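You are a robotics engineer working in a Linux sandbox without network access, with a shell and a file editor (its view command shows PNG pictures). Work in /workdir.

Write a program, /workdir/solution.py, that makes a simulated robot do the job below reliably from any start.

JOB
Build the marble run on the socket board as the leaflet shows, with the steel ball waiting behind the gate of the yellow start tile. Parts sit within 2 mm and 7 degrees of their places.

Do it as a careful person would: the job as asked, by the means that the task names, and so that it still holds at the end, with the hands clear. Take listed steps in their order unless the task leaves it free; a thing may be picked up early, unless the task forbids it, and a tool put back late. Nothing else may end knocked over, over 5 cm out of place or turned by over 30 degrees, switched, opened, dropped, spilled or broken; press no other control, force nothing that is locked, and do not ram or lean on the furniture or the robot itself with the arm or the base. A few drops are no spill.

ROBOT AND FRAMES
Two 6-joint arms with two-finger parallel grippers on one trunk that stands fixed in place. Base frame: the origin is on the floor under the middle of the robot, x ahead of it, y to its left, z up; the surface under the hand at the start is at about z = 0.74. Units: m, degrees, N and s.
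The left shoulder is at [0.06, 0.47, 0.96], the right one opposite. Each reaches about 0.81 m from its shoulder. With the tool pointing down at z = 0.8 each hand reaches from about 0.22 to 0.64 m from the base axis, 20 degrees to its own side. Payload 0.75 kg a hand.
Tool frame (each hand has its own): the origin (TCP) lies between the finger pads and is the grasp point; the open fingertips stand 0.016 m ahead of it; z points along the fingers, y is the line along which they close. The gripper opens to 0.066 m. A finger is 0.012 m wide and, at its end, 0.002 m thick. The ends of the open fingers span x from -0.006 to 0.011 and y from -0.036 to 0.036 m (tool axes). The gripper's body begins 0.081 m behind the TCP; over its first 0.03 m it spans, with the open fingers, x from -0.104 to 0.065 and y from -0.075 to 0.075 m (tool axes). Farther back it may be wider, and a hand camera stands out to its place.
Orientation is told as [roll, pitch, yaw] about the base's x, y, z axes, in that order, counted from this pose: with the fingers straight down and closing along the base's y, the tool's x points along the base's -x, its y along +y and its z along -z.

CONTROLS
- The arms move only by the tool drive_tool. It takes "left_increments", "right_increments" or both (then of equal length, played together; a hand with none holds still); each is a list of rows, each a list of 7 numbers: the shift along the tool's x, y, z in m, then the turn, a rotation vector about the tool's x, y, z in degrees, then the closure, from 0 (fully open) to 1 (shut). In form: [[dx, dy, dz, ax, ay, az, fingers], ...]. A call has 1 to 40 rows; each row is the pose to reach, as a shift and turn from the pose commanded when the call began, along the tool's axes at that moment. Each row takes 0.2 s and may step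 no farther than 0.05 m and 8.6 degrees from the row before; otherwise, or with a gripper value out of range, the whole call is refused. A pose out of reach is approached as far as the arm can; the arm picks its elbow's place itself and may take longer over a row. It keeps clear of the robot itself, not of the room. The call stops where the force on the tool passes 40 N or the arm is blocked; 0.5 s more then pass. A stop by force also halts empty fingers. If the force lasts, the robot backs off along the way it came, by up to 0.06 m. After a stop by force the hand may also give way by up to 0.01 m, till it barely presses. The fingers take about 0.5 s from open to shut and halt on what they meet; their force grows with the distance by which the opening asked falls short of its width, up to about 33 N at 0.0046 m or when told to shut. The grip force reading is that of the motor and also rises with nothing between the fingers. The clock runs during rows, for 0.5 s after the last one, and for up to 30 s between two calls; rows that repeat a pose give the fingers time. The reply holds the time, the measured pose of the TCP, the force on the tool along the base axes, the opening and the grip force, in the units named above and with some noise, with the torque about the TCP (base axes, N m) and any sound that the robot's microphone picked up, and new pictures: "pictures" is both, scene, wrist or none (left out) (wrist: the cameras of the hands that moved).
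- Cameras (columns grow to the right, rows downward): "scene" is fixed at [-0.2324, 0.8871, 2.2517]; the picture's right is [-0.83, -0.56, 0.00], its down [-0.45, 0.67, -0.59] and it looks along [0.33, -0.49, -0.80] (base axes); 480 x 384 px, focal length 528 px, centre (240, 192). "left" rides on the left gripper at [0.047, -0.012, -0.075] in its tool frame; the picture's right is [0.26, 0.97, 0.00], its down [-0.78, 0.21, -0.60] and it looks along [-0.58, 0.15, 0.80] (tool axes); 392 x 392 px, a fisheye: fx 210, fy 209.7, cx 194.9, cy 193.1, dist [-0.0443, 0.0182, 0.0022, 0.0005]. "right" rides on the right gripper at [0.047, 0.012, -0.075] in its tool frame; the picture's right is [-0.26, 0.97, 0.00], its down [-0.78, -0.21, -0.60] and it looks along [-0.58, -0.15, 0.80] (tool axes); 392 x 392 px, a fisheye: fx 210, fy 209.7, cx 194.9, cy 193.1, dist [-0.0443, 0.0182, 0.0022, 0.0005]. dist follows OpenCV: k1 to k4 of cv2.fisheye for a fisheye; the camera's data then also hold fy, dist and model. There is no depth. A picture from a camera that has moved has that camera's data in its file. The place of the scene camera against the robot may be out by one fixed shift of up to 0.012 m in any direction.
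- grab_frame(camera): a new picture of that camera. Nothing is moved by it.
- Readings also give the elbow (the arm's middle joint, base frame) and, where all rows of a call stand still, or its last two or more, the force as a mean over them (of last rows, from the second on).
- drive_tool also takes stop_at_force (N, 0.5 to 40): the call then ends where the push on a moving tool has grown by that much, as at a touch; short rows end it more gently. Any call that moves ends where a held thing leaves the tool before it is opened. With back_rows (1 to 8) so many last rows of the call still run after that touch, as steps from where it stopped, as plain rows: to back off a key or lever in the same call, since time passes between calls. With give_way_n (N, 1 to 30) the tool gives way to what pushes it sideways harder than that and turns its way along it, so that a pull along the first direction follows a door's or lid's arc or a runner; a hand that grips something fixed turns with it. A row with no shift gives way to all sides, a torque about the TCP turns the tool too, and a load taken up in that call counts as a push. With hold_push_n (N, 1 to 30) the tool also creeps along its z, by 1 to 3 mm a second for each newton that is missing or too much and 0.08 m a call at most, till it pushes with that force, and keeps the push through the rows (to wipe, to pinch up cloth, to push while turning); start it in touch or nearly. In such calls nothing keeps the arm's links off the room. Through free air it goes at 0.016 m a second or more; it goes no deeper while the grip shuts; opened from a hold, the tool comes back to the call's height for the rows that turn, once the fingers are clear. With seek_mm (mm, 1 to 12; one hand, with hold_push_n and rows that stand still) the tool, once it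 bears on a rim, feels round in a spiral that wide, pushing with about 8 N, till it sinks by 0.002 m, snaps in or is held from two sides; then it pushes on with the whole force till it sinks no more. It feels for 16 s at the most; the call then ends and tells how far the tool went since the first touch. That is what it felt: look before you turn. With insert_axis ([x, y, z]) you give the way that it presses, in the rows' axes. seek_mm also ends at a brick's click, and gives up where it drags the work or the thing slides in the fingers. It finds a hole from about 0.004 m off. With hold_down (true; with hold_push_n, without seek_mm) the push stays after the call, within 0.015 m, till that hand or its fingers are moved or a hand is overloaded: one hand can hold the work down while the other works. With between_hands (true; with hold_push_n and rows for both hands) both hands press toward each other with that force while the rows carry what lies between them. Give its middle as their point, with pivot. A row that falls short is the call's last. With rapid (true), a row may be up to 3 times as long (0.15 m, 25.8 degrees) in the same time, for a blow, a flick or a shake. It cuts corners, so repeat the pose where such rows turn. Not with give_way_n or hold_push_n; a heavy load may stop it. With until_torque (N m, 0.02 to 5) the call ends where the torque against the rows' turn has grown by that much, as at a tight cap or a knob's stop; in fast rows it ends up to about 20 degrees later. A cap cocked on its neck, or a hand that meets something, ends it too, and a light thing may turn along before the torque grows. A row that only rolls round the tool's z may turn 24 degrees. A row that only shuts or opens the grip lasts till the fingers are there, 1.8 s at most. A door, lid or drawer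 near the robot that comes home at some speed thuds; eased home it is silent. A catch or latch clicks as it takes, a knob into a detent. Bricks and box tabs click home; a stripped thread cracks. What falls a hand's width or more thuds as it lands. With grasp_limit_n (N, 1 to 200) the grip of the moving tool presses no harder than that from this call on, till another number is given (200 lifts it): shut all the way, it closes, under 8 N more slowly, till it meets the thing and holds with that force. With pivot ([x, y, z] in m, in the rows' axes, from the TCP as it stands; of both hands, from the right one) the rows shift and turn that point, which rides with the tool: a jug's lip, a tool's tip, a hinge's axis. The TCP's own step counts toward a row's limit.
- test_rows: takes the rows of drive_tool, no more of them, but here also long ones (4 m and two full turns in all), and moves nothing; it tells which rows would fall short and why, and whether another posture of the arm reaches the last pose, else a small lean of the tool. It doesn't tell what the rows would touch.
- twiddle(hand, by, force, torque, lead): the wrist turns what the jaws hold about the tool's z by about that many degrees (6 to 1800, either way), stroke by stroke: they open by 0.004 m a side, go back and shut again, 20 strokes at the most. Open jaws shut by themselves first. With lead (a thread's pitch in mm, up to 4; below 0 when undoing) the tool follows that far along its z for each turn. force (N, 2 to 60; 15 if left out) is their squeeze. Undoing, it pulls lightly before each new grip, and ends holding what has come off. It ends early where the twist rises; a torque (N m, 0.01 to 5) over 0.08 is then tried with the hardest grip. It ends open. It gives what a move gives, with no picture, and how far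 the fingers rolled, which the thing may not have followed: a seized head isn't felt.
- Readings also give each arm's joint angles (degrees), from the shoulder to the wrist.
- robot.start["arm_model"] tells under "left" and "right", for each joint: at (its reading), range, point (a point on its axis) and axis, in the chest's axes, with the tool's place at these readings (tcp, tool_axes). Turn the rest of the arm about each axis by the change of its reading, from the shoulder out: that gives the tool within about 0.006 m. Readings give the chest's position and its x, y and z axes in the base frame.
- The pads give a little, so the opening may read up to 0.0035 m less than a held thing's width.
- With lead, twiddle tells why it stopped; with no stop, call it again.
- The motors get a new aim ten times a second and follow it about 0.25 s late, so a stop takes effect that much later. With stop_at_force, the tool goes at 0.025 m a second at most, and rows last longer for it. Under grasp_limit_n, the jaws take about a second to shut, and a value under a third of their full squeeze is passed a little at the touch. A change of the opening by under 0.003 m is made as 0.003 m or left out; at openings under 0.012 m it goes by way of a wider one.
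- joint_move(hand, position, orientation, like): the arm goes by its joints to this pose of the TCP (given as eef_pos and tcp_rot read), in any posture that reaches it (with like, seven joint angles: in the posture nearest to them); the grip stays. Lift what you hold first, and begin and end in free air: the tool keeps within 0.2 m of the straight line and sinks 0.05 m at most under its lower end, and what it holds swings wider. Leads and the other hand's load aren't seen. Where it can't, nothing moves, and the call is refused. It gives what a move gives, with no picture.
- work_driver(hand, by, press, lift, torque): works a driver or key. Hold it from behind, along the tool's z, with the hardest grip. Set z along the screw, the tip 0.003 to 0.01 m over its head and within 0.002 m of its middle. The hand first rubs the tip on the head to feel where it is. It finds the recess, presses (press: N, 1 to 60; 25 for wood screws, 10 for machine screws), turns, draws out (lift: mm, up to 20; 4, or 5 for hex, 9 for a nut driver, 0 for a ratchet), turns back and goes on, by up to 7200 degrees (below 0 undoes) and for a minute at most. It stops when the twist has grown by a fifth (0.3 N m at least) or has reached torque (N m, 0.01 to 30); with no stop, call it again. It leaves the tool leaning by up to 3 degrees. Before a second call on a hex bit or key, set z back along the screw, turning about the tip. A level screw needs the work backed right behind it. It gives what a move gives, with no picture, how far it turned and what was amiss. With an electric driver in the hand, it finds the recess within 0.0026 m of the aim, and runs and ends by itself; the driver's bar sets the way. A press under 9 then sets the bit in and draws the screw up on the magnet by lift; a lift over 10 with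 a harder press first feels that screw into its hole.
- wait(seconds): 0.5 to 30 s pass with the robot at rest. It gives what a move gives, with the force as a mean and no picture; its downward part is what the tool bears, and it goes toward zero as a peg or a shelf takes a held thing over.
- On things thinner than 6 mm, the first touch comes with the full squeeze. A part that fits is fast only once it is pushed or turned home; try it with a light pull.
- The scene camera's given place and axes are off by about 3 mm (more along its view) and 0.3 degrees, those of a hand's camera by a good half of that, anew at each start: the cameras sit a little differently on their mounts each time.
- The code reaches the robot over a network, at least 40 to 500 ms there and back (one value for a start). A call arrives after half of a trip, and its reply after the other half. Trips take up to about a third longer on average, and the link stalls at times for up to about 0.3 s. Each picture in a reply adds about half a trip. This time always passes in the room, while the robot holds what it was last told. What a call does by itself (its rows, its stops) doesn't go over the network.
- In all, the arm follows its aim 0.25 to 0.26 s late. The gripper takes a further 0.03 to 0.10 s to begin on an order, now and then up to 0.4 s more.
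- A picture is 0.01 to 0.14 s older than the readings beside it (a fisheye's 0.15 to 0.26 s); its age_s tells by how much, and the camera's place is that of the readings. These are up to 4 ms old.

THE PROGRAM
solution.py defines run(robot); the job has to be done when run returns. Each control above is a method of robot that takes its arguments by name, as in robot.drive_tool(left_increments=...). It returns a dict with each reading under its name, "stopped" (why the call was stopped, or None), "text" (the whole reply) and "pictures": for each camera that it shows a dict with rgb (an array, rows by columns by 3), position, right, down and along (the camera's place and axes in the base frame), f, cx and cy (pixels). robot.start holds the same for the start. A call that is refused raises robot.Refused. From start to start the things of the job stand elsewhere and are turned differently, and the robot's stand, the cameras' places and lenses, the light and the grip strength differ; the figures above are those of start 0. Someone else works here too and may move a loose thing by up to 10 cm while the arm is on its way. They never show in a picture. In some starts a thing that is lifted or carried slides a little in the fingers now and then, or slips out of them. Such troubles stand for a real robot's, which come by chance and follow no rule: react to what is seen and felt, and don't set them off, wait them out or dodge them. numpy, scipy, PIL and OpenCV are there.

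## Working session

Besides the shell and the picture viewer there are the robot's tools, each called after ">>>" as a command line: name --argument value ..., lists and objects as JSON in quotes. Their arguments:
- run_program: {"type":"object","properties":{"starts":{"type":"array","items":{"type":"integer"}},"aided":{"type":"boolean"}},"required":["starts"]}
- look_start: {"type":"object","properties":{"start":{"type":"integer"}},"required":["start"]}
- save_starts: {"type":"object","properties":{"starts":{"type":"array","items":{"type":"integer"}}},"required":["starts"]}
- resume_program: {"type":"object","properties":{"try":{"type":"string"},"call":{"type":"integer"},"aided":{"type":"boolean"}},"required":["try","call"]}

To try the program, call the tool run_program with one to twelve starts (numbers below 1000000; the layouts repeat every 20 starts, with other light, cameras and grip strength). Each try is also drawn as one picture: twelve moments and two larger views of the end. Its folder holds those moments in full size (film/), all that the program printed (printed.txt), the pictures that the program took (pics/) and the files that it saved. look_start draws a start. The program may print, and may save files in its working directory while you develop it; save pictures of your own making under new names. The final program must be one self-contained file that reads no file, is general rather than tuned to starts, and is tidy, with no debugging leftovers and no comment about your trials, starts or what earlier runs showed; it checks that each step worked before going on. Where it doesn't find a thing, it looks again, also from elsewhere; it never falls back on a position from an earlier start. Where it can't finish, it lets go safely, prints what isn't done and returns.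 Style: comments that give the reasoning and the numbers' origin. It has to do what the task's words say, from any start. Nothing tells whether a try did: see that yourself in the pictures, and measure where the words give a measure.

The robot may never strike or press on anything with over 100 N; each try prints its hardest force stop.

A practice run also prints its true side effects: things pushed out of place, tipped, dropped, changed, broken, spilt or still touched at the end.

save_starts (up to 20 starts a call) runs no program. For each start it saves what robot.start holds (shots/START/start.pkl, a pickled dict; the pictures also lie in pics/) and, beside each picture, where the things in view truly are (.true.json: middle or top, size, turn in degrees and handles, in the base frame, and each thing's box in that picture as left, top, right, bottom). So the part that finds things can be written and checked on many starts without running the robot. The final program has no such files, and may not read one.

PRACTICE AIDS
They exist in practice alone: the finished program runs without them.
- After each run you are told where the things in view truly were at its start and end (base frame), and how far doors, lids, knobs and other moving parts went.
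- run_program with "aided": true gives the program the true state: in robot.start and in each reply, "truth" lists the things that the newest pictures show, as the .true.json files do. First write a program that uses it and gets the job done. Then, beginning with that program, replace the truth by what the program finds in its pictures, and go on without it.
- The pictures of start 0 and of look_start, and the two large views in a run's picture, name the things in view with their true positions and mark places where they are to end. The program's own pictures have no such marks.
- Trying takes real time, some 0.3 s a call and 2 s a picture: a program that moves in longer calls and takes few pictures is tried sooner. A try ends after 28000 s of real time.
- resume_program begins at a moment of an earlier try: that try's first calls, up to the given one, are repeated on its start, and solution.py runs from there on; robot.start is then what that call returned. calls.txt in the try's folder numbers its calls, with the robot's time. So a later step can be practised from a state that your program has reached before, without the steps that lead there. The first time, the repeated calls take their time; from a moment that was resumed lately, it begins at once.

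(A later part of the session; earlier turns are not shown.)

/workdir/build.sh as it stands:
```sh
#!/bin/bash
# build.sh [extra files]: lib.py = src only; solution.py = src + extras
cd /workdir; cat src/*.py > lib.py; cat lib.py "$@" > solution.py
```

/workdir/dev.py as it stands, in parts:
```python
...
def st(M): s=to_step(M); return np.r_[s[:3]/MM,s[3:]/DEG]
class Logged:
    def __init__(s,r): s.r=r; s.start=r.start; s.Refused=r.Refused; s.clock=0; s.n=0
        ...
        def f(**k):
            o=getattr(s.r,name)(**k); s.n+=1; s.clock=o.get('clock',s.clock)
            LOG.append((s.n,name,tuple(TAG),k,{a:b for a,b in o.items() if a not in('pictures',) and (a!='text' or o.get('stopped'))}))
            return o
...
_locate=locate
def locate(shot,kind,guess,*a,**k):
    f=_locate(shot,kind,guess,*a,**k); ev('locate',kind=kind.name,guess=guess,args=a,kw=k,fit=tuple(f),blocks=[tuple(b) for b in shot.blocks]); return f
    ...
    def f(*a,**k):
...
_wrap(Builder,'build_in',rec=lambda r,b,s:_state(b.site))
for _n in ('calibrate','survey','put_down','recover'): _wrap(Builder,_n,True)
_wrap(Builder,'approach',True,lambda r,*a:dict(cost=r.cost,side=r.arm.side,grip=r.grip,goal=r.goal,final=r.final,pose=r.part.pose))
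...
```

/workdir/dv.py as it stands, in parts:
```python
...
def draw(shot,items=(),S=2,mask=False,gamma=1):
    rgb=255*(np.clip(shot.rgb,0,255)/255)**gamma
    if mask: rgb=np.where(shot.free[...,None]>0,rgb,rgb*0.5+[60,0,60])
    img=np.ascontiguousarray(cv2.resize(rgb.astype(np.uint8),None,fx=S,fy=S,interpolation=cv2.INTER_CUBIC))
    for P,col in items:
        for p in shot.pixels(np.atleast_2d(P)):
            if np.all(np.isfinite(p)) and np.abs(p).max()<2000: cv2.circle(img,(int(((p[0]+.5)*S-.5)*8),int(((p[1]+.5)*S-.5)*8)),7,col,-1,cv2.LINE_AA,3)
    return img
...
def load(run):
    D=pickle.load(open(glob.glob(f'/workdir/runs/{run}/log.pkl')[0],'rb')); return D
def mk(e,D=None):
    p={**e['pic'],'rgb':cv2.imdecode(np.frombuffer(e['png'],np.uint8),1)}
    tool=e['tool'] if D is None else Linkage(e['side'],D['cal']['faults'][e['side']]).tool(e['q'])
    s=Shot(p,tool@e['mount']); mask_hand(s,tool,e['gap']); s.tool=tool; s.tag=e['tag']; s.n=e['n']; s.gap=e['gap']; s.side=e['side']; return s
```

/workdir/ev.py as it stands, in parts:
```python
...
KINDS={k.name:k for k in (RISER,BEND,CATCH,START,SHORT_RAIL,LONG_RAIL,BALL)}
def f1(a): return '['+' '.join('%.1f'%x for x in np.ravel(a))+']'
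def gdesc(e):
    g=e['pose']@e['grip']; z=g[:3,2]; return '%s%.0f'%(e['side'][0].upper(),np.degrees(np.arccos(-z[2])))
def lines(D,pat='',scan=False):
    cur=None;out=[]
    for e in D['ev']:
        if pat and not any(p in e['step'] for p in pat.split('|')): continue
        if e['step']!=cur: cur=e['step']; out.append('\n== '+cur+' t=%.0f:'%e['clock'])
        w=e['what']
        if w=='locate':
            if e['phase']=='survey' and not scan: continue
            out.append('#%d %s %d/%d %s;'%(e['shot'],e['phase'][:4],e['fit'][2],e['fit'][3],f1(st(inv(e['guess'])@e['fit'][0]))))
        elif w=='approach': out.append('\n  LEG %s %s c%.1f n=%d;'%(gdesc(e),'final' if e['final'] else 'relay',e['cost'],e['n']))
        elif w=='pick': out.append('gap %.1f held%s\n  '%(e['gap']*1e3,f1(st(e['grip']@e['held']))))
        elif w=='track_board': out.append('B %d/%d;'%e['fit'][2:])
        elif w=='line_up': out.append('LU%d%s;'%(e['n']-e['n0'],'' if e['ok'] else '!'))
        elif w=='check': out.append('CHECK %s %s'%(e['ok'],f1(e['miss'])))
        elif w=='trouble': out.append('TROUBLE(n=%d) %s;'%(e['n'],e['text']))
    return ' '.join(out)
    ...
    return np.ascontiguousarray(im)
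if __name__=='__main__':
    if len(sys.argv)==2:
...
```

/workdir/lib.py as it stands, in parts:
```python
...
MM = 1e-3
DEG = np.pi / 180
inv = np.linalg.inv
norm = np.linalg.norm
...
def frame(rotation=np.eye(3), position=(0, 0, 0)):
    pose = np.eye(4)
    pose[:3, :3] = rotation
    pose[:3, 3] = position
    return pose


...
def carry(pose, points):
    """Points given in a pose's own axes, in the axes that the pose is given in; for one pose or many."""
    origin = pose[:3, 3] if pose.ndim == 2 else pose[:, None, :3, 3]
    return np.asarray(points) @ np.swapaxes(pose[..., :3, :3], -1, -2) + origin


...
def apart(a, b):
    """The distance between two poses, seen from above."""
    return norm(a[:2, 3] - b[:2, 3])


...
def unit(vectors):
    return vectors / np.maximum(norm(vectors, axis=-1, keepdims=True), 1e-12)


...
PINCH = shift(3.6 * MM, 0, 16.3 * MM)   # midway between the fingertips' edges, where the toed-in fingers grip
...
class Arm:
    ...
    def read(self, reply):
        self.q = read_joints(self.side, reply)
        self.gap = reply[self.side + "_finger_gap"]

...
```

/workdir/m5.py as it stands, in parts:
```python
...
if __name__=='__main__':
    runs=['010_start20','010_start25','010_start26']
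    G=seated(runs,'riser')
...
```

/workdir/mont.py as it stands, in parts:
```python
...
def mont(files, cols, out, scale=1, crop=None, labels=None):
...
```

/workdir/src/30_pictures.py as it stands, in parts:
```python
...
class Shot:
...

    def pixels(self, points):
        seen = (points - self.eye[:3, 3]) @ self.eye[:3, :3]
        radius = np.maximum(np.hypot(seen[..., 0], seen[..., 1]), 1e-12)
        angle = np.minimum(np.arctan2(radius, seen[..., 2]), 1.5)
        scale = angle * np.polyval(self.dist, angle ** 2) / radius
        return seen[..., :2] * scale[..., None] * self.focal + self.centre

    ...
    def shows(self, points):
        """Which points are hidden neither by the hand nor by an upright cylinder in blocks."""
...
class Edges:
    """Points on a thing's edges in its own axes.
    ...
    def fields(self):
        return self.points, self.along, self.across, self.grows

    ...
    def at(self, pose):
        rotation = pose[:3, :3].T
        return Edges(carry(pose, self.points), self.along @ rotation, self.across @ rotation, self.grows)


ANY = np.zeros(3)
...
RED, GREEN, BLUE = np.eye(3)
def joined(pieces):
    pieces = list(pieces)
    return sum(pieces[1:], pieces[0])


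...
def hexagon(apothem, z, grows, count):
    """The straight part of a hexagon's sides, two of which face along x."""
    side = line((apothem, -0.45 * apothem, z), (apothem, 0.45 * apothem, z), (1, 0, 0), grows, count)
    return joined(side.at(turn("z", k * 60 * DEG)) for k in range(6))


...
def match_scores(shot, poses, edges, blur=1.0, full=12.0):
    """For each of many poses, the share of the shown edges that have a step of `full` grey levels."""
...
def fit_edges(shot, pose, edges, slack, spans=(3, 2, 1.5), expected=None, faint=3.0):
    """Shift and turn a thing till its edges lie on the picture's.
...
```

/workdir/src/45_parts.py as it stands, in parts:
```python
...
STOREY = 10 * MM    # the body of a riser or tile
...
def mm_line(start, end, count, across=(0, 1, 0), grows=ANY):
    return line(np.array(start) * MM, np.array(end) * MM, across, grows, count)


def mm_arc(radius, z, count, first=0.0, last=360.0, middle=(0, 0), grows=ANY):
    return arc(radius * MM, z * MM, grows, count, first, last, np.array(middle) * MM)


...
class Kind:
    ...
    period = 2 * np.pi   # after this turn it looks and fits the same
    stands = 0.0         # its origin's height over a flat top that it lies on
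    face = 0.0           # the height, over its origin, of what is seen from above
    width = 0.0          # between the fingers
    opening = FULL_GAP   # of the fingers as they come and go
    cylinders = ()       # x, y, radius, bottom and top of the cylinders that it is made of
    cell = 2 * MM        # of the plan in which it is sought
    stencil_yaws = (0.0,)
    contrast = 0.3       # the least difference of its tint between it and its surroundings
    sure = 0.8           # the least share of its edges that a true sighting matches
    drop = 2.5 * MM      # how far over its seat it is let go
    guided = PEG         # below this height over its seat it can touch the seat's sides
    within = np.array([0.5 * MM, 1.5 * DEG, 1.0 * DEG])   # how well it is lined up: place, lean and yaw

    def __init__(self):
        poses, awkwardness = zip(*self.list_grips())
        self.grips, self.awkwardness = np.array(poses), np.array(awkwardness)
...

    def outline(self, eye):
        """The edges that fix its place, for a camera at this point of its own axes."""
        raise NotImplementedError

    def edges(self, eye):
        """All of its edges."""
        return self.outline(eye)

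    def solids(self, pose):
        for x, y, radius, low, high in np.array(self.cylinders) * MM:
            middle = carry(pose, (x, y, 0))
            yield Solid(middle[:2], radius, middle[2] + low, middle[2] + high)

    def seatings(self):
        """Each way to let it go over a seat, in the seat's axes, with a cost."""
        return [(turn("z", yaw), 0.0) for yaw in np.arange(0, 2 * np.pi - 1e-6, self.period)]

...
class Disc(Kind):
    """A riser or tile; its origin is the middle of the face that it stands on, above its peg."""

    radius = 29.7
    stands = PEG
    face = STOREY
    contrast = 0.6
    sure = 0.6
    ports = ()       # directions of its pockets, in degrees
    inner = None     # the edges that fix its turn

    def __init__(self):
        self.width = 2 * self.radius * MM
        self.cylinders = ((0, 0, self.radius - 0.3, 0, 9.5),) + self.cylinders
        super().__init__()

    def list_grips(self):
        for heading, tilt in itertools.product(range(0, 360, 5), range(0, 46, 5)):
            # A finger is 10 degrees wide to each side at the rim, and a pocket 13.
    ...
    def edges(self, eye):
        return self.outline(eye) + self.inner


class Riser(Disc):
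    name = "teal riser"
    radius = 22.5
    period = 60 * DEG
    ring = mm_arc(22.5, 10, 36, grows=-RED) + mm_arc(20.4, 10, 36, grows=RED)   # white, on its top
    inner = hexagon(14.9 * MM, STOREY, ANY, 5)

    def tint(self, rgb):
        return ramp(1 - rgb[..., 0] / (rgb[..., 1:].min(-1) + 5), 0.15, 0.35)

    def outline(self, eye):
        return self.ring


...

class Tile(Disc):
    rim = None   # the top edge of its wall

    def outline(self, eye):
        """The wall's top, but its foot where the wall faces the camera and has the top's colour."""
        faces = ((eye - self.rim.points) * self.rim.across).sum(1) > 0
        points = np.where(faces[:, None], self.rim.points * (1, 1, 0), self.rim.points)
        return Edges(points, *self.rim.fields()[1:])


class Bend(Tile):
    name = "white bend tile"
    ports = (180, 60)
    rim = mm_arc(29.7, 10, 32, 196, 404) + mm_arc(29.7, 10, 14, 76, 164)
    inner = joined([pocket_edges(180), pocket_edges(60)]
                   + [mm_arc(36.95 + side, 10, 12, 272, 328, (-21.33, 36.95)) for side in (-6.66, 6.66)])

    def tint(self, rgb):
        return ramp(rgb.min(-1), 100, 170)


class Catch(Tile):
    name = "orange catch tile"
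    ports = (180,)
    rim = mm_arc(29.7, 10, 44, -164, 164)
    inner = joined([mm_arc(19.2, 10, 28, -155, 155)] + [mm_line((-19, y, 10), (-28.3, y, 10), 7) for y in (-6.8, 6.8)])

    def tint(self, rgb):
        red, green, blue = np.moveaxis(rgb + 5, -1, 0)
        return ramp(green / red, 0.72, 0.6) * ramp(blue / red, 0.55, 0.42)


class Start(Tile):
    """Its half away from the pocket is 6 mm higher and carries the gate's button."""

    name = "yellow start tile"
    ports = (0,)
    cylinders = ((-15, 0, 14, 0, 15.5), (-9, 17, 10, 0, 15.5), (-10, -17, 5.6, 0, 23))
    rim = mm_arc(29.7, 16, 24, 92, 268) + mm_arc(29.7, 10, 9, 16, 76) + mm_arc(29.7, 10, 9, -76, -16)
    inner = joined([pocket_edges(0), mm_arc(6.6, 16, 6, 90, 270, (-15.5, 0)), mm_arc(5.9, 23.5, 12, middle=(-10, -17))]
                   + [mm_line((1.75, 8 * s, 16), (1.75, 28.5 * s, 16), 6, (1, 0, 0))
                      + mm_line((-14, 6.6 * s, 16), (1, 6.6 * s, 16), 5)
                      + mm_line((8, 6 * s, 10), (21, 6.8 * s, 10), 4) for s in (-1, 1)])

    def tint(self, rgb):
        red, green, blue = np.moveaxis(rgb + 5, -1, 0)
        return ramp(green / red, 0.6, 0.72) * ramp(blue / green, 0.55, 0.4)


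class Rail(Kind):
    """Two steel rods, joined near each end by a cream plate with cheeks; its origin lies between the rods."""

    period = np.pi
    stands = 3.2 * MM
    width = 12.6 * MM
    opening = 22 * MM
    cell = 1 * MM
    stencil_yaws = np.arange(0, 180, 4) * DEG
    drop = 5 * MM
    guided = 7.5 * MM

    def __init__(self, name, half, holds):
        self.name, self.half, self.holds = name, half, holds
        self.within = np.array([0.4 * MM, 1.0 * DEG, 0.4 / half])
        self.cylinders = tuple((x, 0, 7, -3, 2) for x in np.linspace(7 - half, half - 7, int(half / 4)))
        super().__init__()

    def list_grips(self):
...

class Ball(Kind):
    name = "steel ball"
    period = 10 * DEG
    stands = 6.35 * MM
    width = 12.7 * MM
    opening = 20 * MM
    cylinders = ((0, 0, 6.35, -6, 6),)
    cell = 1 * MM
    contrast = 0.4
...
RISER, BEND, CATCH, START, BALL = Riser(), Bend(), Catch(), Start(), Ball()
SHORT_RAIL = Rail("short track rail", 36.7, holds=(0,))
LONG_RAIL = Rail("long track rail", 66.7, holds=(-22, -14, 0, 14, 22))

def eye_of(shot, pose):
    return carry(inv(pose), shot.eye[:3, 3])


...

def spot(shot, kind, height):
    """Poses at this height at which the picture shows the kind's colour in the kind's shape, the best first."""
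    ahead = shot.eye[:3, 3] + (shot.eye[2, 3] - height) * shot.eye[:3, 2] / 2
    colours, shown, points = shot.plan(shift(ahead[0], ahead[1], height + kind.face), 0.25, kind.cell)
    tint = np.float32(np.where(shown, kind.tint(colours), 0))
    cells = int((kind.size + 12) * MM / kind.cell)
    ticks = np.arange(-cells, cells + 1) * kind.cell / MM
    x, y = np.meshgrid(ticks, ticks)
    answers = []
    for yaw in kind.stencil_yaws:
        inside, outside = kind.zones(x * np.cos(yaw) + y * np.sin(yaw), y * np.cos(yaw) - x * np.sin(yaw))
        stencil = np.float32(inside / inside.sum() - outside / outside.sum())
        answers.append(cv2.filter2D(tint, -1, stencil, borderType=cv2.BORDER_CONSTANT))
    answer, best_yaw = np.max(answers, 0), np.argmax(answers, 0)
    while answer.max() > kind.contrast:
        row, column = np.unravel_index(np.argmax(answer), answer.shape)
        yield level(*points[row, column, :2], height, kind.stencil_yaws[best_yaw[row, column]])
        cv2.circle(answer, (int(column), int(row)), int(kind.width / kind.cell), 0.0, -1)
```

```bash
cd /workdir; python3 - <<'E'
p='/workdir/src/45_parts.py'; s=open(p).read()
s=s.replace('29.7','29.5')
s=s.replace('''    ring = mm_arc(22.5, 10, 36, grows=-RED) + mm_arc(20.4, 10, 36, grows=RED)   # white, on its top
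    inner = hexagon(14.9 * MM, STOREY, ANY, 5)
''','''    rim = mm_arc(22.35, 10, 36, grows=-RED)
    inner = hexagon(14.95 * MM, STOREY, GREEN, 5)
''')
s=s.replace('''    def outline(self, eye):
        return self.ring
''','''    def outline(self, eye):
        """Both edges of the white ring, which reaches 1.3 mm down the wall."""
        faces = ((eye - self.rim.points) * self.rim.across).sum(1) > 0
        outer = Edges(self.rim.points - np.outer(faces, (0, 0, 1.3 * MM)), *self.rim.fields()[1:])
        return outer + mm_arc(20.7, 10, 36, grows=RED)
''')
s=s.replace('''    inner = None     # the edges that fix its turn
''','''    rim = None       # the top edge of its wall
    inner = None     # the edges that fix its turn
''')
a=s.index('class Tile(Disc):'); b=s.index('class Bend(Tile):')
s=s[:a]+'''class Tile(Disc):
    def outline(self, eye):
        """The wall's top, and its foot where it faces the camera; neither where the two can't be told apart."""
        sight = eye - self.rim.points
        wall = self.rim.points[:, 2] * (sight * self.rim.across).sum(1) / norm(sight, axis=1)
        foot = Edges(self.rim.points * (1, 1, 0), *self.rim.fields()[1:])
        return self.rim[(wall < 0.4 * MM) | (wall > 2.2 * MM)] + foot[wall > 2.2 * MM]


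'''+s[b:]
s=s.replace('mm_arc(19.2, 10, 28','mm_arc(19.4, 10, 28').replace('mm_arc(5.9, 23.5, 12, middle=(-10, -17))','mm_arc(5.8, 23.8, 12, middle=(-10, -16.7))').replace('(-10, -17, 5.6, 0, 23)','(-10, -16.7, 5.5, 0, 23.3)')
a=s.index('''    def outline(self, eye):
        pieces = []'''); b=s.index('class Ball(Kind):')
s=s[:a]+'''    def outline(self, eye):
        """The plates' ends, and the rods' tips and sides; rods are light on a dark ground and dark on a light one."""
        pieces = [mm_line((s * x, -2.3, -1.8), (s * x, 2.3, -1.8), 4, (1, 0, 0)) for s in (-1, 1) for x in self.plate_ends]
        for s in (-1, 1):
            pieces += [mm_line((x, 5 * s - 0.4, 0), (x, 5 * s + 0.4, 0), 2, (1, 0, 0)) for x in (-self.half, self.half)]
            # A rod's outline lies to each side of its axis, across the line of sight; cheeks hide some of the outer one.
            across = unit(np.array([0, eye[2], 5 * s * MM - eye[1]]))
            for side in (-1, 1):
                point, length = np.array([0, 5 * s, 0]) + 1.2 * side * across, np.array([self.half - 1, 0, 0])
                rod = mm_line(point - length, point + length, int(self.half / 2.2), across)
                from_end = self.half - np.abs(rod.points[:, 0]) / MM
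                pieces.append(rod[(side != s) | (from_end < 7) | (from_end > 21)])
        return joined(pieces)


'''+s[b:]
s=s.replace('''    def __init__(self, name, half, holds):
        self.name, self.half, self.holds = name, half, holds
''','''    def __init__(self, name, half, holds, middle_plate=()):
        self.name, self.half, self.holds = name, half, holds
        self.plate_ends = (half - 8.3, half - 17) + middle_plate
''').replace('holds=(-22, -14, 0, 14, 22))','holds=(-22, -14, 0, 14, 22), middle_plate=(4,))')
s=s.replace('''    stencil_yaws = np.arange(0, 180, 4) * DEG
''','''    stencil_yaws = np.arange(0, 180, 4) * DEG
    blur = 0.5 * MM
''').replace('''    contrast = 0.3       #''','''    blur = 0.0           # evens out glints before its edges are fitted
    contrast = 0.3       #''')
a=s.index('def locate('); b=s.index('def spot(')
s=s[:a]+'''def trials(x=(0,), y=(0,), z=(0,), pitch=(0,), yaw=(0,)):
    """Every combination of these shifts (mm) and turns (degrees), as poses."""
    steps = np.array(list(itertools.product(x, y, z, pitch, yaw)), float)
    poses = np.tile(np.eye(4), (len(steps), 1, 1))
    poses[:, :3, 3] = steps[:, :3] * MM
    poses[:, :3, :3] = Rotation.from_euler("yz", steps[:, 3:], degrees=True).as_matrix()
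    return poses


def span(reach, step=1):
    return np.arange(-reach, reach + step / 2, step)


def locate(shot, kind, guess, tries, loose, swing=0, axes=None):
    """Fit a part near a guess.

    Its outline is sought among the tries, and a disc's turn within swing degrees.  Then all of its
    edges are fitted, with the slack given by loose.  Tries and slack are in its own axes, or in those given.
    """
    axes = guess if axes is None else axes
    own = inv(axes) @ guess
    if kind.blur:
        shot = shot.blurred(kind.blur * shot.focal[0] / norm(eye_of(shot, guess)))
    outline = kind.outline(eye_of(shot, guess)).at(own)
    pose = expected = axes @ tries[np.argmax(match_scores(shot, axes @ tries, outline, full=25))]
    if isinstance(kind, Disc):
        pose = fit_edges(shot, pose, outline, loose, (3, 2)).pose
        turns = own @ trials(yaw=span(swing)) @ inv(own)
        twist = turns[np.argmax(match_scores(shot, pose @ turns, kind.inner.at(own)))]
        pose, expected = pose @ twist, expected @ twist
    fit = fit_edges(shot, pose, kind.edges(eye_of(shot, pose @ own)).at(own), loose, (2.5, 2, 1.5), expected)
    return fit._replace(pose=fit.pose @ own)


def locate_held(shot, kind, tool, held):
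    """Fit a part in the fingers: it lies midway between them, but may have slid or swung in their plane."""
    pinch, guess = tool @ PINCH, tool @ held
    across = pinch[:3, 1]
    forward = unit(np.cross(across, guess[:3, 2]))
    if isinstance(kind, Rail):
        # The flat fingers leave a rail no turn about the upright.
        along = forward * np.sign(forward @ guess[:3, 0])
        up = unit(guess[:3, 2] - along * (along @ guess[:3, 2]))
        guess[:3, :3] = np.array([along, np.cross(up, along), up]).T
    guess[:3, 3] -= across * (across @ (guess - pinch)[:3, 3])
    axes = frame(np.array([forward, across, np.cross(forward, across)]).T, pinch[:3, 3])
    loose = np.array([3 * MM, 0.2 * MM, 3 * MM, 1.5 * DEG, 3 * DEG, (0.2 if isinstance(kind, Rail) else 3) * DEG])
    tries = trials(x=span(9), z=span(9), pitch=span(12, 2))
    if kind is BALL:
        loose[3:], tries = 0.1 * DEG, trials(x=span(4), z=span(3))
    return locate(shot, kind, guess, tries, loose, 6, axes)


'''+s[b:]
open(p,'w').write(s)
p='/workdir/src/30_pictures.py'; s=open(p).read()
s=s.replace('''    def pixels(self, points):''','''    def blurred(self, pixels):
        shot = copy.copy(self)
        shot.rgb = cv2.GaussianBlur(self.rgb, (0, 0), pixels)
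        return shot

    def pixels(self, points):''')
open(p,'w').write(s)
E
./build.sh dev.py; cat > t4.py <<'E'
from ev import *
import time
# held parts: refit every in-hand picture, starting from the previous estimate
def heldrun(r,pat,ims=None):
    D=load(r); leg=None
    for e in D['ev']:
        if not any(p in e['step'] for p in pat.split('|')): continue
        if e['what']=='approach': leg=e; held=None; print('\n',r[-2:],e['step'],gdesc(e))
        if e['what']=='locate' and e['phase'] in('pick','insert','put_down'):
            s=mk(D['shots'][e['shot']]); kind=KINDS[e['kind']]
            if held is None: held=inv(s.tool)@e['guess']
            t0=time.time(); f=locate_held(s,kind,s.tool,held); held=inv(s.tool)@f.pose
            print('   #%d %d/%d'%(e['shot'],f.matched,f.shown),f1(st(leg['grip']@held)),end='')
            if ims is not None:
                p=carry(f.pose,kind.edges(eye_of(s,f.pose)).points); ims.append(draw(s,[(p[s.shows(p)],(255,0,0))],3)[60:720,390:780])
if __name__=='__main__':
    ims=[]
    for r in ('010_start20','010_start25','010_start26'): heldrun(r,'rail',ims)
    mont([ims[k] for k in (0,1,2,3,4,5,6,10)],4,'v/a.png')
    heldrun('010_start20','riser 1 of tower 2|catch|start'); heldrun('010_start25','riser 1 of tower 2'); heldrun('010_start26','riser 4 of tower 1|riser 1 of tower 2|bend')
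E
python3 t4.py
```

```text
 20 the rail from tower 2 to 3 R32
   #103 75/98 [-2.1 -0.1 2.8 1.1 1.3 0.1]   #104 74/97 [-1.1 -0.1 1.9 3.6 0.6 0.1]
 25 the rail from tower 2 to 3 R15
   #97 95/116 [-0.5 -0.1 0.1 0.7 0.5 0.2]   #98 91/114 [-0.3 -0.1 1.0 0.0 0.2 0.1]
 26 the rail from tower 1 to 2 R10
   #116 46/64 [-0.0 -0.3 0.0 1.2 -1.8 0.2]   #117 54/64 [0.1 -0.1 -0.2 2.1 -0.3 -0.1]   #118 49/64 [-0.5 -0.4 -1.4 2.4 -5.7 0.7]   #119 50/64 [-0.4 0.0 0.5 3.7 -7.6 0.9]   #120 62/64 [-0.6 0.2 0.9 4.1 -7.7 1.2]   #121 52/63 [-0.5 0.2 1.0 4.7 -6.1 0.9]   #122 52/64 [-0.4 0.1 0.6 5.4 -6.5 1.0]
 26 the rail from tower 1 to 2 R10
   #128 44/65 [0.9 -0.1 -1.8 -0.5 1.9 -0.2]   #129 56/65 [1.0 -0.3 -3.4 -0.4 1.0 0.1]   #130 51/65 [1.2 -0.3 -3.0 0.8 2.1 0.0]   #131 45/65 [1.2 -0.4 -3.2 0.9 1.7 -0.3]   #132 40/65 [1.3 -0.5 -4.2 0.5 1.1 -0.1]   #133 38/64 [1.1 -0.3 -3.4 0.7 4.7 -0.3]   #134 45/65 [1.1 -0.1 -1.9 0.7 4.2 -0.4]   #135 53/65 [0.6 -0.1 -2.7 1.8 -5.0 0.6]
 26 the rail from tower 1 to 2 R11

 20 riser 1 of tower 2 L15
   #26 74/86 [0.2 0.1 -0.3 0.5 0.4 -0.9]   #27 73/89 [-1.6 -0.4 -5.8 -0.0 -0.5 -0.7]
 20 riser 1 of tower 2 L16
   #33 77/87 [-1.3 -0.8 -1.1 -0.9 1.0 -1.2]   #34 77/87 [-1.4 -0.9 -1.0 -0.9 1.0 -1.0]   #35 79/87 [-1.3 -0.8 -1.2 -1.0 1.0 -0.8]
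 20 the orange catch tile of tower 4 R0
   #87 64/65 [-0.7 1.1 -0.2 0.5 -0.5 -0.7]   #88 62/64 [-1.5 2.2 -0.3 0.5 0.1 -3.1]   #89 63/64 [-1.5 2.2 -0.4 0.6 0.1 -3.1]   #90 64/64 [-1.5 2.2 -0.4 0.6 0.1 -3.1]   #91 63/64 [-1.5 2.2 -0.4 0.5 -0.0 -3.1]
 20 the yellow start tile of tower 1 R0
   #94 41/83 [0.5 -0.1 -1.6 -2.3 -8.2 -0.8]   #95 45/77 [0.3 -0.1 -1.0 0.1 -5.3 0.0]
 20 the yellow start tile of tower 1 L10
   #97 89/95 [1.1 -0.5 -0.5 -0.7 -1.5 0.2]   #98 79/95 [1.0 -0.4 -0.6 -0.7 -1.1 0.2]   #99 80/95 [0.7 -0.4 -0.5 -0.6 -0.8 0.1]   #100 82/95 [0.7 -0.3 -0.4 -0.5 -0.8 0.3]
 25 riser 1 of tower 2 L10
   #18 76/86 [0.3 -0.3 -0.0 -0.8 0.2 0.2]   #19 76/87 [0.3 -0.2 -0.0 -0.6 0.3 0.1]   #20 79/87 [0.2 -0.2 0.1 -0.7 0.3 0.6]   #21 78/87 [0.4 -0.2 -0.1 -0.7 0.1 0.1]   #22 79/87 [0.3 -0.2 -0.0 -0.8 0.3 1.0]   #23 79/87 [0.4 -0.2 -0.1 -0.8 0.1 0.5]   #24 78/87 [0.3 -0.2 0.0 -0.7 0.2 0.7]   #25 78/87 [0.3 -0.2 -0.0 -0.8 0.3 0.5]
 26 riser 4 of tower 1 L0
   #43 87/89 [0.1 -0.1 0.6 -0.7 0.2 -0.2]   #44 72/90 [0.3 -0.1 0.7 -0.6 0.1 -0.4]
 26 riser 4 of tower 1 R25
   #46 82/87 [-0.3 0.4 -0.9 0.4 0.2 -0.4]   #47 70/88 [-0.3 0.5 -0.8 0.4 0.1 0.3]   #48 77/88 [-0.3 0.4 -0.8 0.3 0.2 0.1]   #49 78/88 [-0.3 0.4 -0.8 0.2 0.2 -0.2]   #50 79/88 [-0.3 0.4 -0.8 0.3 0.2 -0.1]   #51 78/87 [-0.3 0.4 -0.9 0.2 0.2 -0.3]   #52 80/89 [-0.3 0.5 -0.8 0.3 0.3 0.2]
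 26 riser 1 of tower 2 L15
   #55 68/87 [-0.7 0.4 0.1 0.0 -0.2 -1.0]   #56 71/87 [-0.6 0.4 0.1 0.0 -0.1 -1.1]   #57 75/87 [-0.7 0.4 0.1 0.0 0.1 -0.6]   #58 77/87 [-0.7 0.4 0.1 0.0 0.1 -0.3]   #59 76/87 [-0.6 0.3 -0.0 -0.2 -0.4 -0.2]   #60 76/87 [-0.6 0.4 0.0 -0.2 -0.4 -0.1]   #61 76/87 [-0.6 0.4 0.1 -0.3 -0.5 0.2]
 26 the white bend tile of tower 2 R14
   #87 77/78 [0.4 -0.7 -0.3 1.0 0.5 0.0]   #88 39/70 [0.6 -0.9 -2.7 7.8 4.0 5.9]   #89 73/77 [0.3 -0.8 -1.0 0.7 1.0 9.7]   #90 37/71 [0.2 -0.5 -4.1 9.2 4.8 17.4]   #91 36/68 [-0.3 -0.3 -4.3 8.6 5.1 15.6]
 26 the white bend tile of tower 3 R0
   #102 61/62 [0.3 -0.3 -0.1 0.5 -1.2 -0.0]   #103 62/62 [0.3 -0.4 -0.2 0.9 -1.6 0.0]
 26 the white bend tile of tower 3 L4
   #105 67/67 [0.2 0.8 -0.6 1.4 -0.1 -0.4]   #106 58/67 [0.1 0.0 0.2 0.2 0.1 0.1]   #107 63/67 [0.3 0.8 -0.6 1.8 -0.5 -0.2]
 26 the white bend tile of tower 3 L1
   #110 55/57 [-0.2 -0.6 -0.0 0.2 -1.0 -0.3]   #111 57/58 [-0.2 -0.6 0.1 -0.2 -0.8 -0.1]   #112 57/58 [-0.2 -0.7 0.1 0.1 -0.7 -0.3]
```

View /workdir/v/a.png

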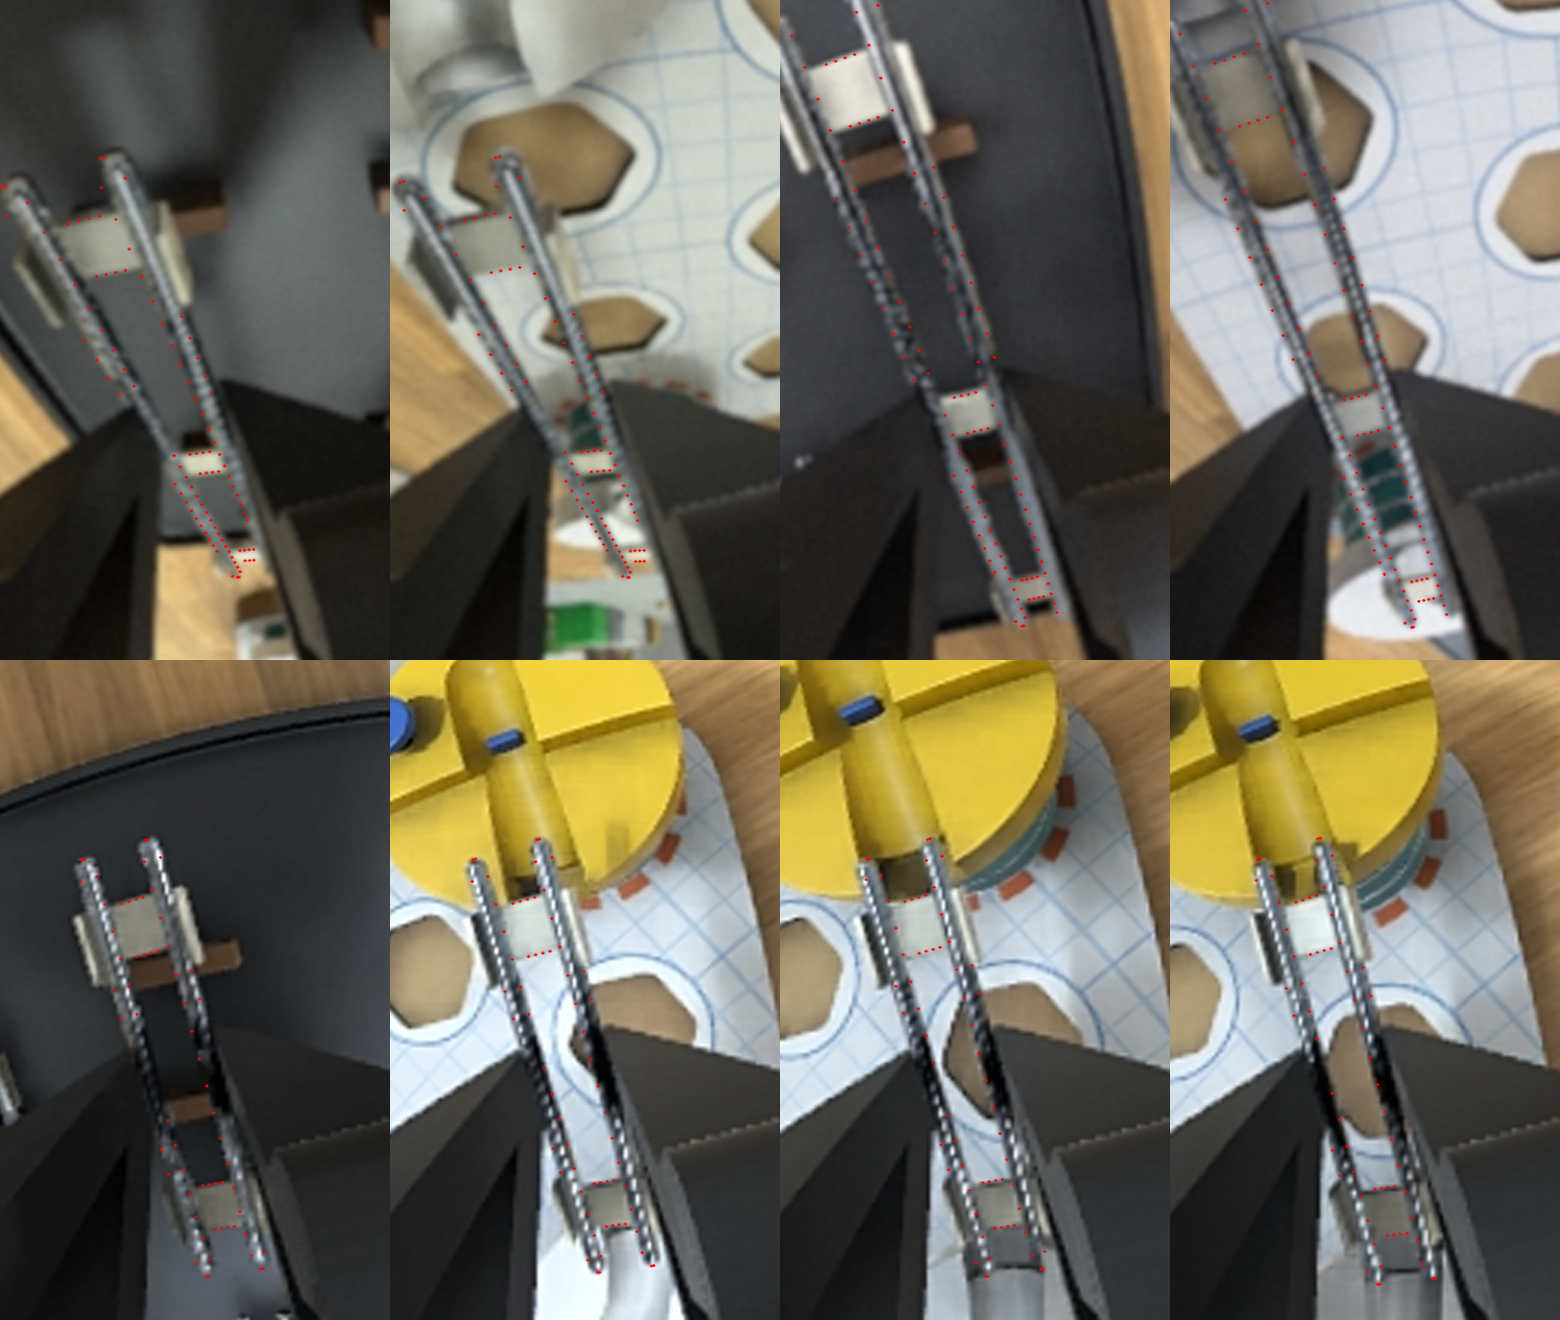

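```bash
cd /workdir; ls; ls runs; wc -l src/*.py; cat src/10_geometry.py src/20_linkage.py
```

```text
X.pkl
build.sh
c8.py
cal0.pkl
dev.py
dv.py
ev.py
geo.py
kin.py
lib.py
m1.py
m2.py
m3.py
m4.py
m5.py
mont.py
mv.py
old
pics
runs
shots
solution.py
src
start0
t1.py
t2.py
t3.py
t4.py
v
vis.py
x3.py
x4.py
xlib.py
002_start9
003_start0
004_start0
005_start0
006_start0
006_start1
006_start2
007_start0
007_start1
007_start2
008_start0
008_start21
008_start42
008_start6
009_start20
009_start45
010_start20
010_start25
010_start26
   97 src/10_geometry.py
  113 src/20_linkage.py
  201 src/30_pictures.py
   79 src/35_hand.py
  103 src/40_board.py
  360 src/45_parts.py
  169 src/50_arm.py
  141 src/55_site.py
   77 src/60_plan.py
  294 src/70_job.py
 1634 total
import copy
import itertools
from collections import namedtuple

import cv2
import numpy as np
from scipy.spatial.transform import Rotation

MM = 1e-3
DEG = np.pi / 180
inv = np.linalg.inv
norm = np.linalg.norm


class Trouble(Exception):
    """A step did not work out; the text says which."""


# --------------------------------------------------------------------------
# Poses: 4 x 4 matrices, in metres and radians
# --------------------------------------------------------------------------

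def frame(rotation=np.eye(3), position=(0, 0, 0)):
    pose = np.eye(4)
    pose[:3, :3] = rotation
    pose[:3, 3] = position
    return pose


def shift(x=0.0, y=0.0, z=0.0):
    return frame(position=(x, y, z))


def turn(axis, angle):
    """A turn about the axis "x", "y" or "z"."""
    i, j = {"x": (1, 2), "y": (2, 0), "z": (0, 1)}[axis]
    pose = np.eye(4)
    pose[i, i] = pose[j, j] = np.cos(angle)
    pose[j, i] = np.sin(angle)
    pose[i, j] = -pose[j, i]
    return pose


def level(x, y, z, yaw=0.0):
    return shift(x, y, z) @ turn("z", yaw)


def carry(pose, points):
    """Points given in a pose's own axes, in the axes that the pose is given in; for one pose or many."""
    origin = pose[:3, 3] if pose.ndim == 2 else pose[:, None, :3, 3]
    return np.asarray(points) @ np.swapaxes(pose[..., :3, :3], -1, -2) + origin


def from_step(step):
    """Six numbers (shift, rotation vector) as a pose."""
    return frame(Rotation.from_rotvec(step[3:]).as_matrix(), step[:3])


def to_step(pose):
    return np.r_[pose[:3, 3], Rotation.from_matrix(pose[:3, :3]).as_rotvec()]


def between(start, end, share):
    step = to_step(inv(start) @ end)
    return start @ from_step(share * step)


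def wrap(angle, period=2 * np.pi):
    return (angle + period / 2) % period - period / 2


def yaw_of(pose):
    return np.arctan2(pose[1, 0] - pose[0, 1], pose[0, 0] + pose[1, 1])


def lean_of(pose):
    return np.arccos(np.clip(pose[2, 2], -1, 1))


def apart(a, b):
    """The distance between two poses, seen from above."""
    return norm(a[:2, 3] - b[:2, 3])


def angle_between(a, b):
    """The turn from one pose to another, or to each of many."""
    return np.arccos(np.clip(((a[:3, :3] * b[..., :3, :3]).sum((-1, -2)) - 1) / 2, -1, 1))


def ramp(values, zero, one):
    return np.clip((values - zero) / (one - zero), 0, 1)


def unit(vectors):
    return vectors / np.maximum(norm(vectors, axis=-1, keepdims=True), 1e-12)


# --------------------------------------------------------------------------
# The arms' linkage (lengths and ranges from robot.start["arm_model"])
# --------------------------------------------------------------------------

SIDE = {"left": 1, "right": -1}
UPPER_ARM = np.array([0.06, 0.0, 0.3])
FOREARM = 0.3
WRIST_TO_TCP = 0.1998
DOWN = frame(np.diag([-1.0, 1.0, -1.0]))   # the tool at roll = pitch = yaw = 0

# The joints are kept well inside their ranges.  With the elbow straighter than
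# 40 degrees its friction reads as 40 N and stops the call, and with the wrist
# straighter than 15 degrees the rows fall short.
JOINT_LOW = np.array([-120, -40, 40, -150, 15, -168]) * DEG
JOINT_HIGH = np.array([120, 68, 150, 150, 115, 168]) * DEG


def shoulder(side):
    return np.array([0.06, 0.47 * SIDE[side], 0.96])


def chain(side, q):
    """The TCP's pose at the joint angles q, and a point and the axis of each joint."""
    links = (None, None, UPPER_ARM, (0, 0, FOREARM), None, None)
    pose = shift(*shoulder(side))
    points, axes = [], []
    for link, axis, angle in zip(links, "zyyzyz", q):
        if link is not None:
            pose = pose @ shift(*link)
        pose = pose @ turn(axis, angle)
        points.append(pose[:3, 3])
        axes.append(pose[:3, "xyz".index(axis)])
    return pose @ shift(z=WRIST_TO_TCP), np.array(points), np.array(axes)


def jacobian(side, q):
    """How the TCP shifts and turns (base axes) with each joint."""
    pose, points, axes = chain(side, q)
    return np.r_[np.cross(axes, pose[:3, 3] - points).T, axes.T]


def joints_for(side, pose):
    """The inverse of chain for one pose or many, elbow up; beyond the reach it gives a straight elbow."""
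    x, y, z = (pose[..., :3, 3] - pose[..., :3, 2] * WRIST_TO_TCP - shoulder(side)).T
    upper, crook = norm(UPPER_ARM), np.arctan2(UPPER_ARM[0], UPPER_ARM[2])
    bend = np.arccos(np.clip((x * x + y * y + z * z - upper ** 2 - FOREARM ** 2) / (2 * upper * FOREARM), -1, 1))
    q1 = np.arctan2(y, x)
    q2 = np.arctan2(np.hypot(x, y), z) - crook - np.arctan2(FOREARM * np.sin(bend), upper + FOREARM * np.cos(bend))
    q3 = bend + crook
    rest = Rotation.from_euler("zy", -np.array([q1, q2 + q3]).T).as_matrix() @ pose[..., :3, :3]
    return np.array([q1, q2, q3, np.arctan2(rest[..., 1, 2], rest[..., 0, 2]),
                     np.arccos(np.clip(rest[..., 2, 2], -1, 1)), np.arctan2(rest[..., 2, 1], -rest[..., 2, 0])]).T


def joint_room(q):
    """How far each joint is from the nearer of its limits; below 0 if beyond it."""
    return np.minimum(q - JOINT_LOW, JOINT_HIGH - q)


def weight_torques(side, q):
    """The links' weight on each joint, in N m; rough masses do, as their effect is fitted."""
    pose, points, axes = chain(side, q)
    masses = (((points[0] + points[2]) / 2, 0.8, 1), ((points[2] + points[3]) / 2, 0.8, 2),
              (points[3] + 0.09 * pose[:3, 2], 0.9, 5))
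    torques = np.zeros(6)
    for centre, mass, last in masses:
        lever = centre - points[:last + 1]
        torques[:last + 1] += 9.81 * mass * (lever[:, 0] * axes[:last + 1, 1] - lever[:, 1] * axes[:last + 1, 0])
    return torques


def read_pose(side, reply):
    rotation = Rotation.from_euler("xyz", reply[side + "_tcp_rot"], degrees=True).as_matrix()
    return frame(rotation @ DOWN[:3, :3], reply[side + "_eef_pos"])


def read_joints(side, reply):
    """The joint angles, sharpened by the TCP's reading: their 0.1 degree is 1 mm at the hand."""
    s = -SIDE[side]
    q = np.array(reply[side + "_joint angles"])[[0, 1, 3, 4, 5, 6]] * DEG * [s, 1, 1, s, 1, s]
    read, own = read_pose(side, reply), chain(side, q)[0]
    miss = np.r_[(read - own)[:3, 3], to_step(read @ inv(own))[3:]]
    rounding = np.repeat([0.1 * MM, 0.05 * DEG], 3)
    rows = jacobian(side, q) / rounding[:, None]
    return q + np.linalg.solve(rows.T @ rows + np.eye(6) / (0.06 * DEG) ** 2, rows.T @ (miss / rounding))


class Linkage:
    """Where the hand truly is at given motor readings.

    The faults are an offset of each joint, the give of joints 2 to 5 per N m of
    weight, and a small shift and turn of the hand on the wrist.
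    """

    SPREAD = np.r_[[2 * DEG] * 6, [0.6 * DEG] * 4, [0.7 * MM] * 3, [0.15 * DEG] * 3]

    def __init__(self, side, faults=np.zeros(16)):
        self.side = side
        self.faults = faults
        self.hand = from_step(faults[10:])

    def bend(self, q):
        return self.faults[:6] + np.r_[0, self.faults[6:10], 0] * weight_torques(self.side, q)

    def tool(self, q):
        return chain(self.side, q + self.bend(q))[0] @ self.hand

    def solve(self, pose):
        """The readings at which the tool is truly at this pose."""
        true = joints_for(self.side, pose @ inv(self.hand))
        return true - self.bend(true - self.bend(true))
```

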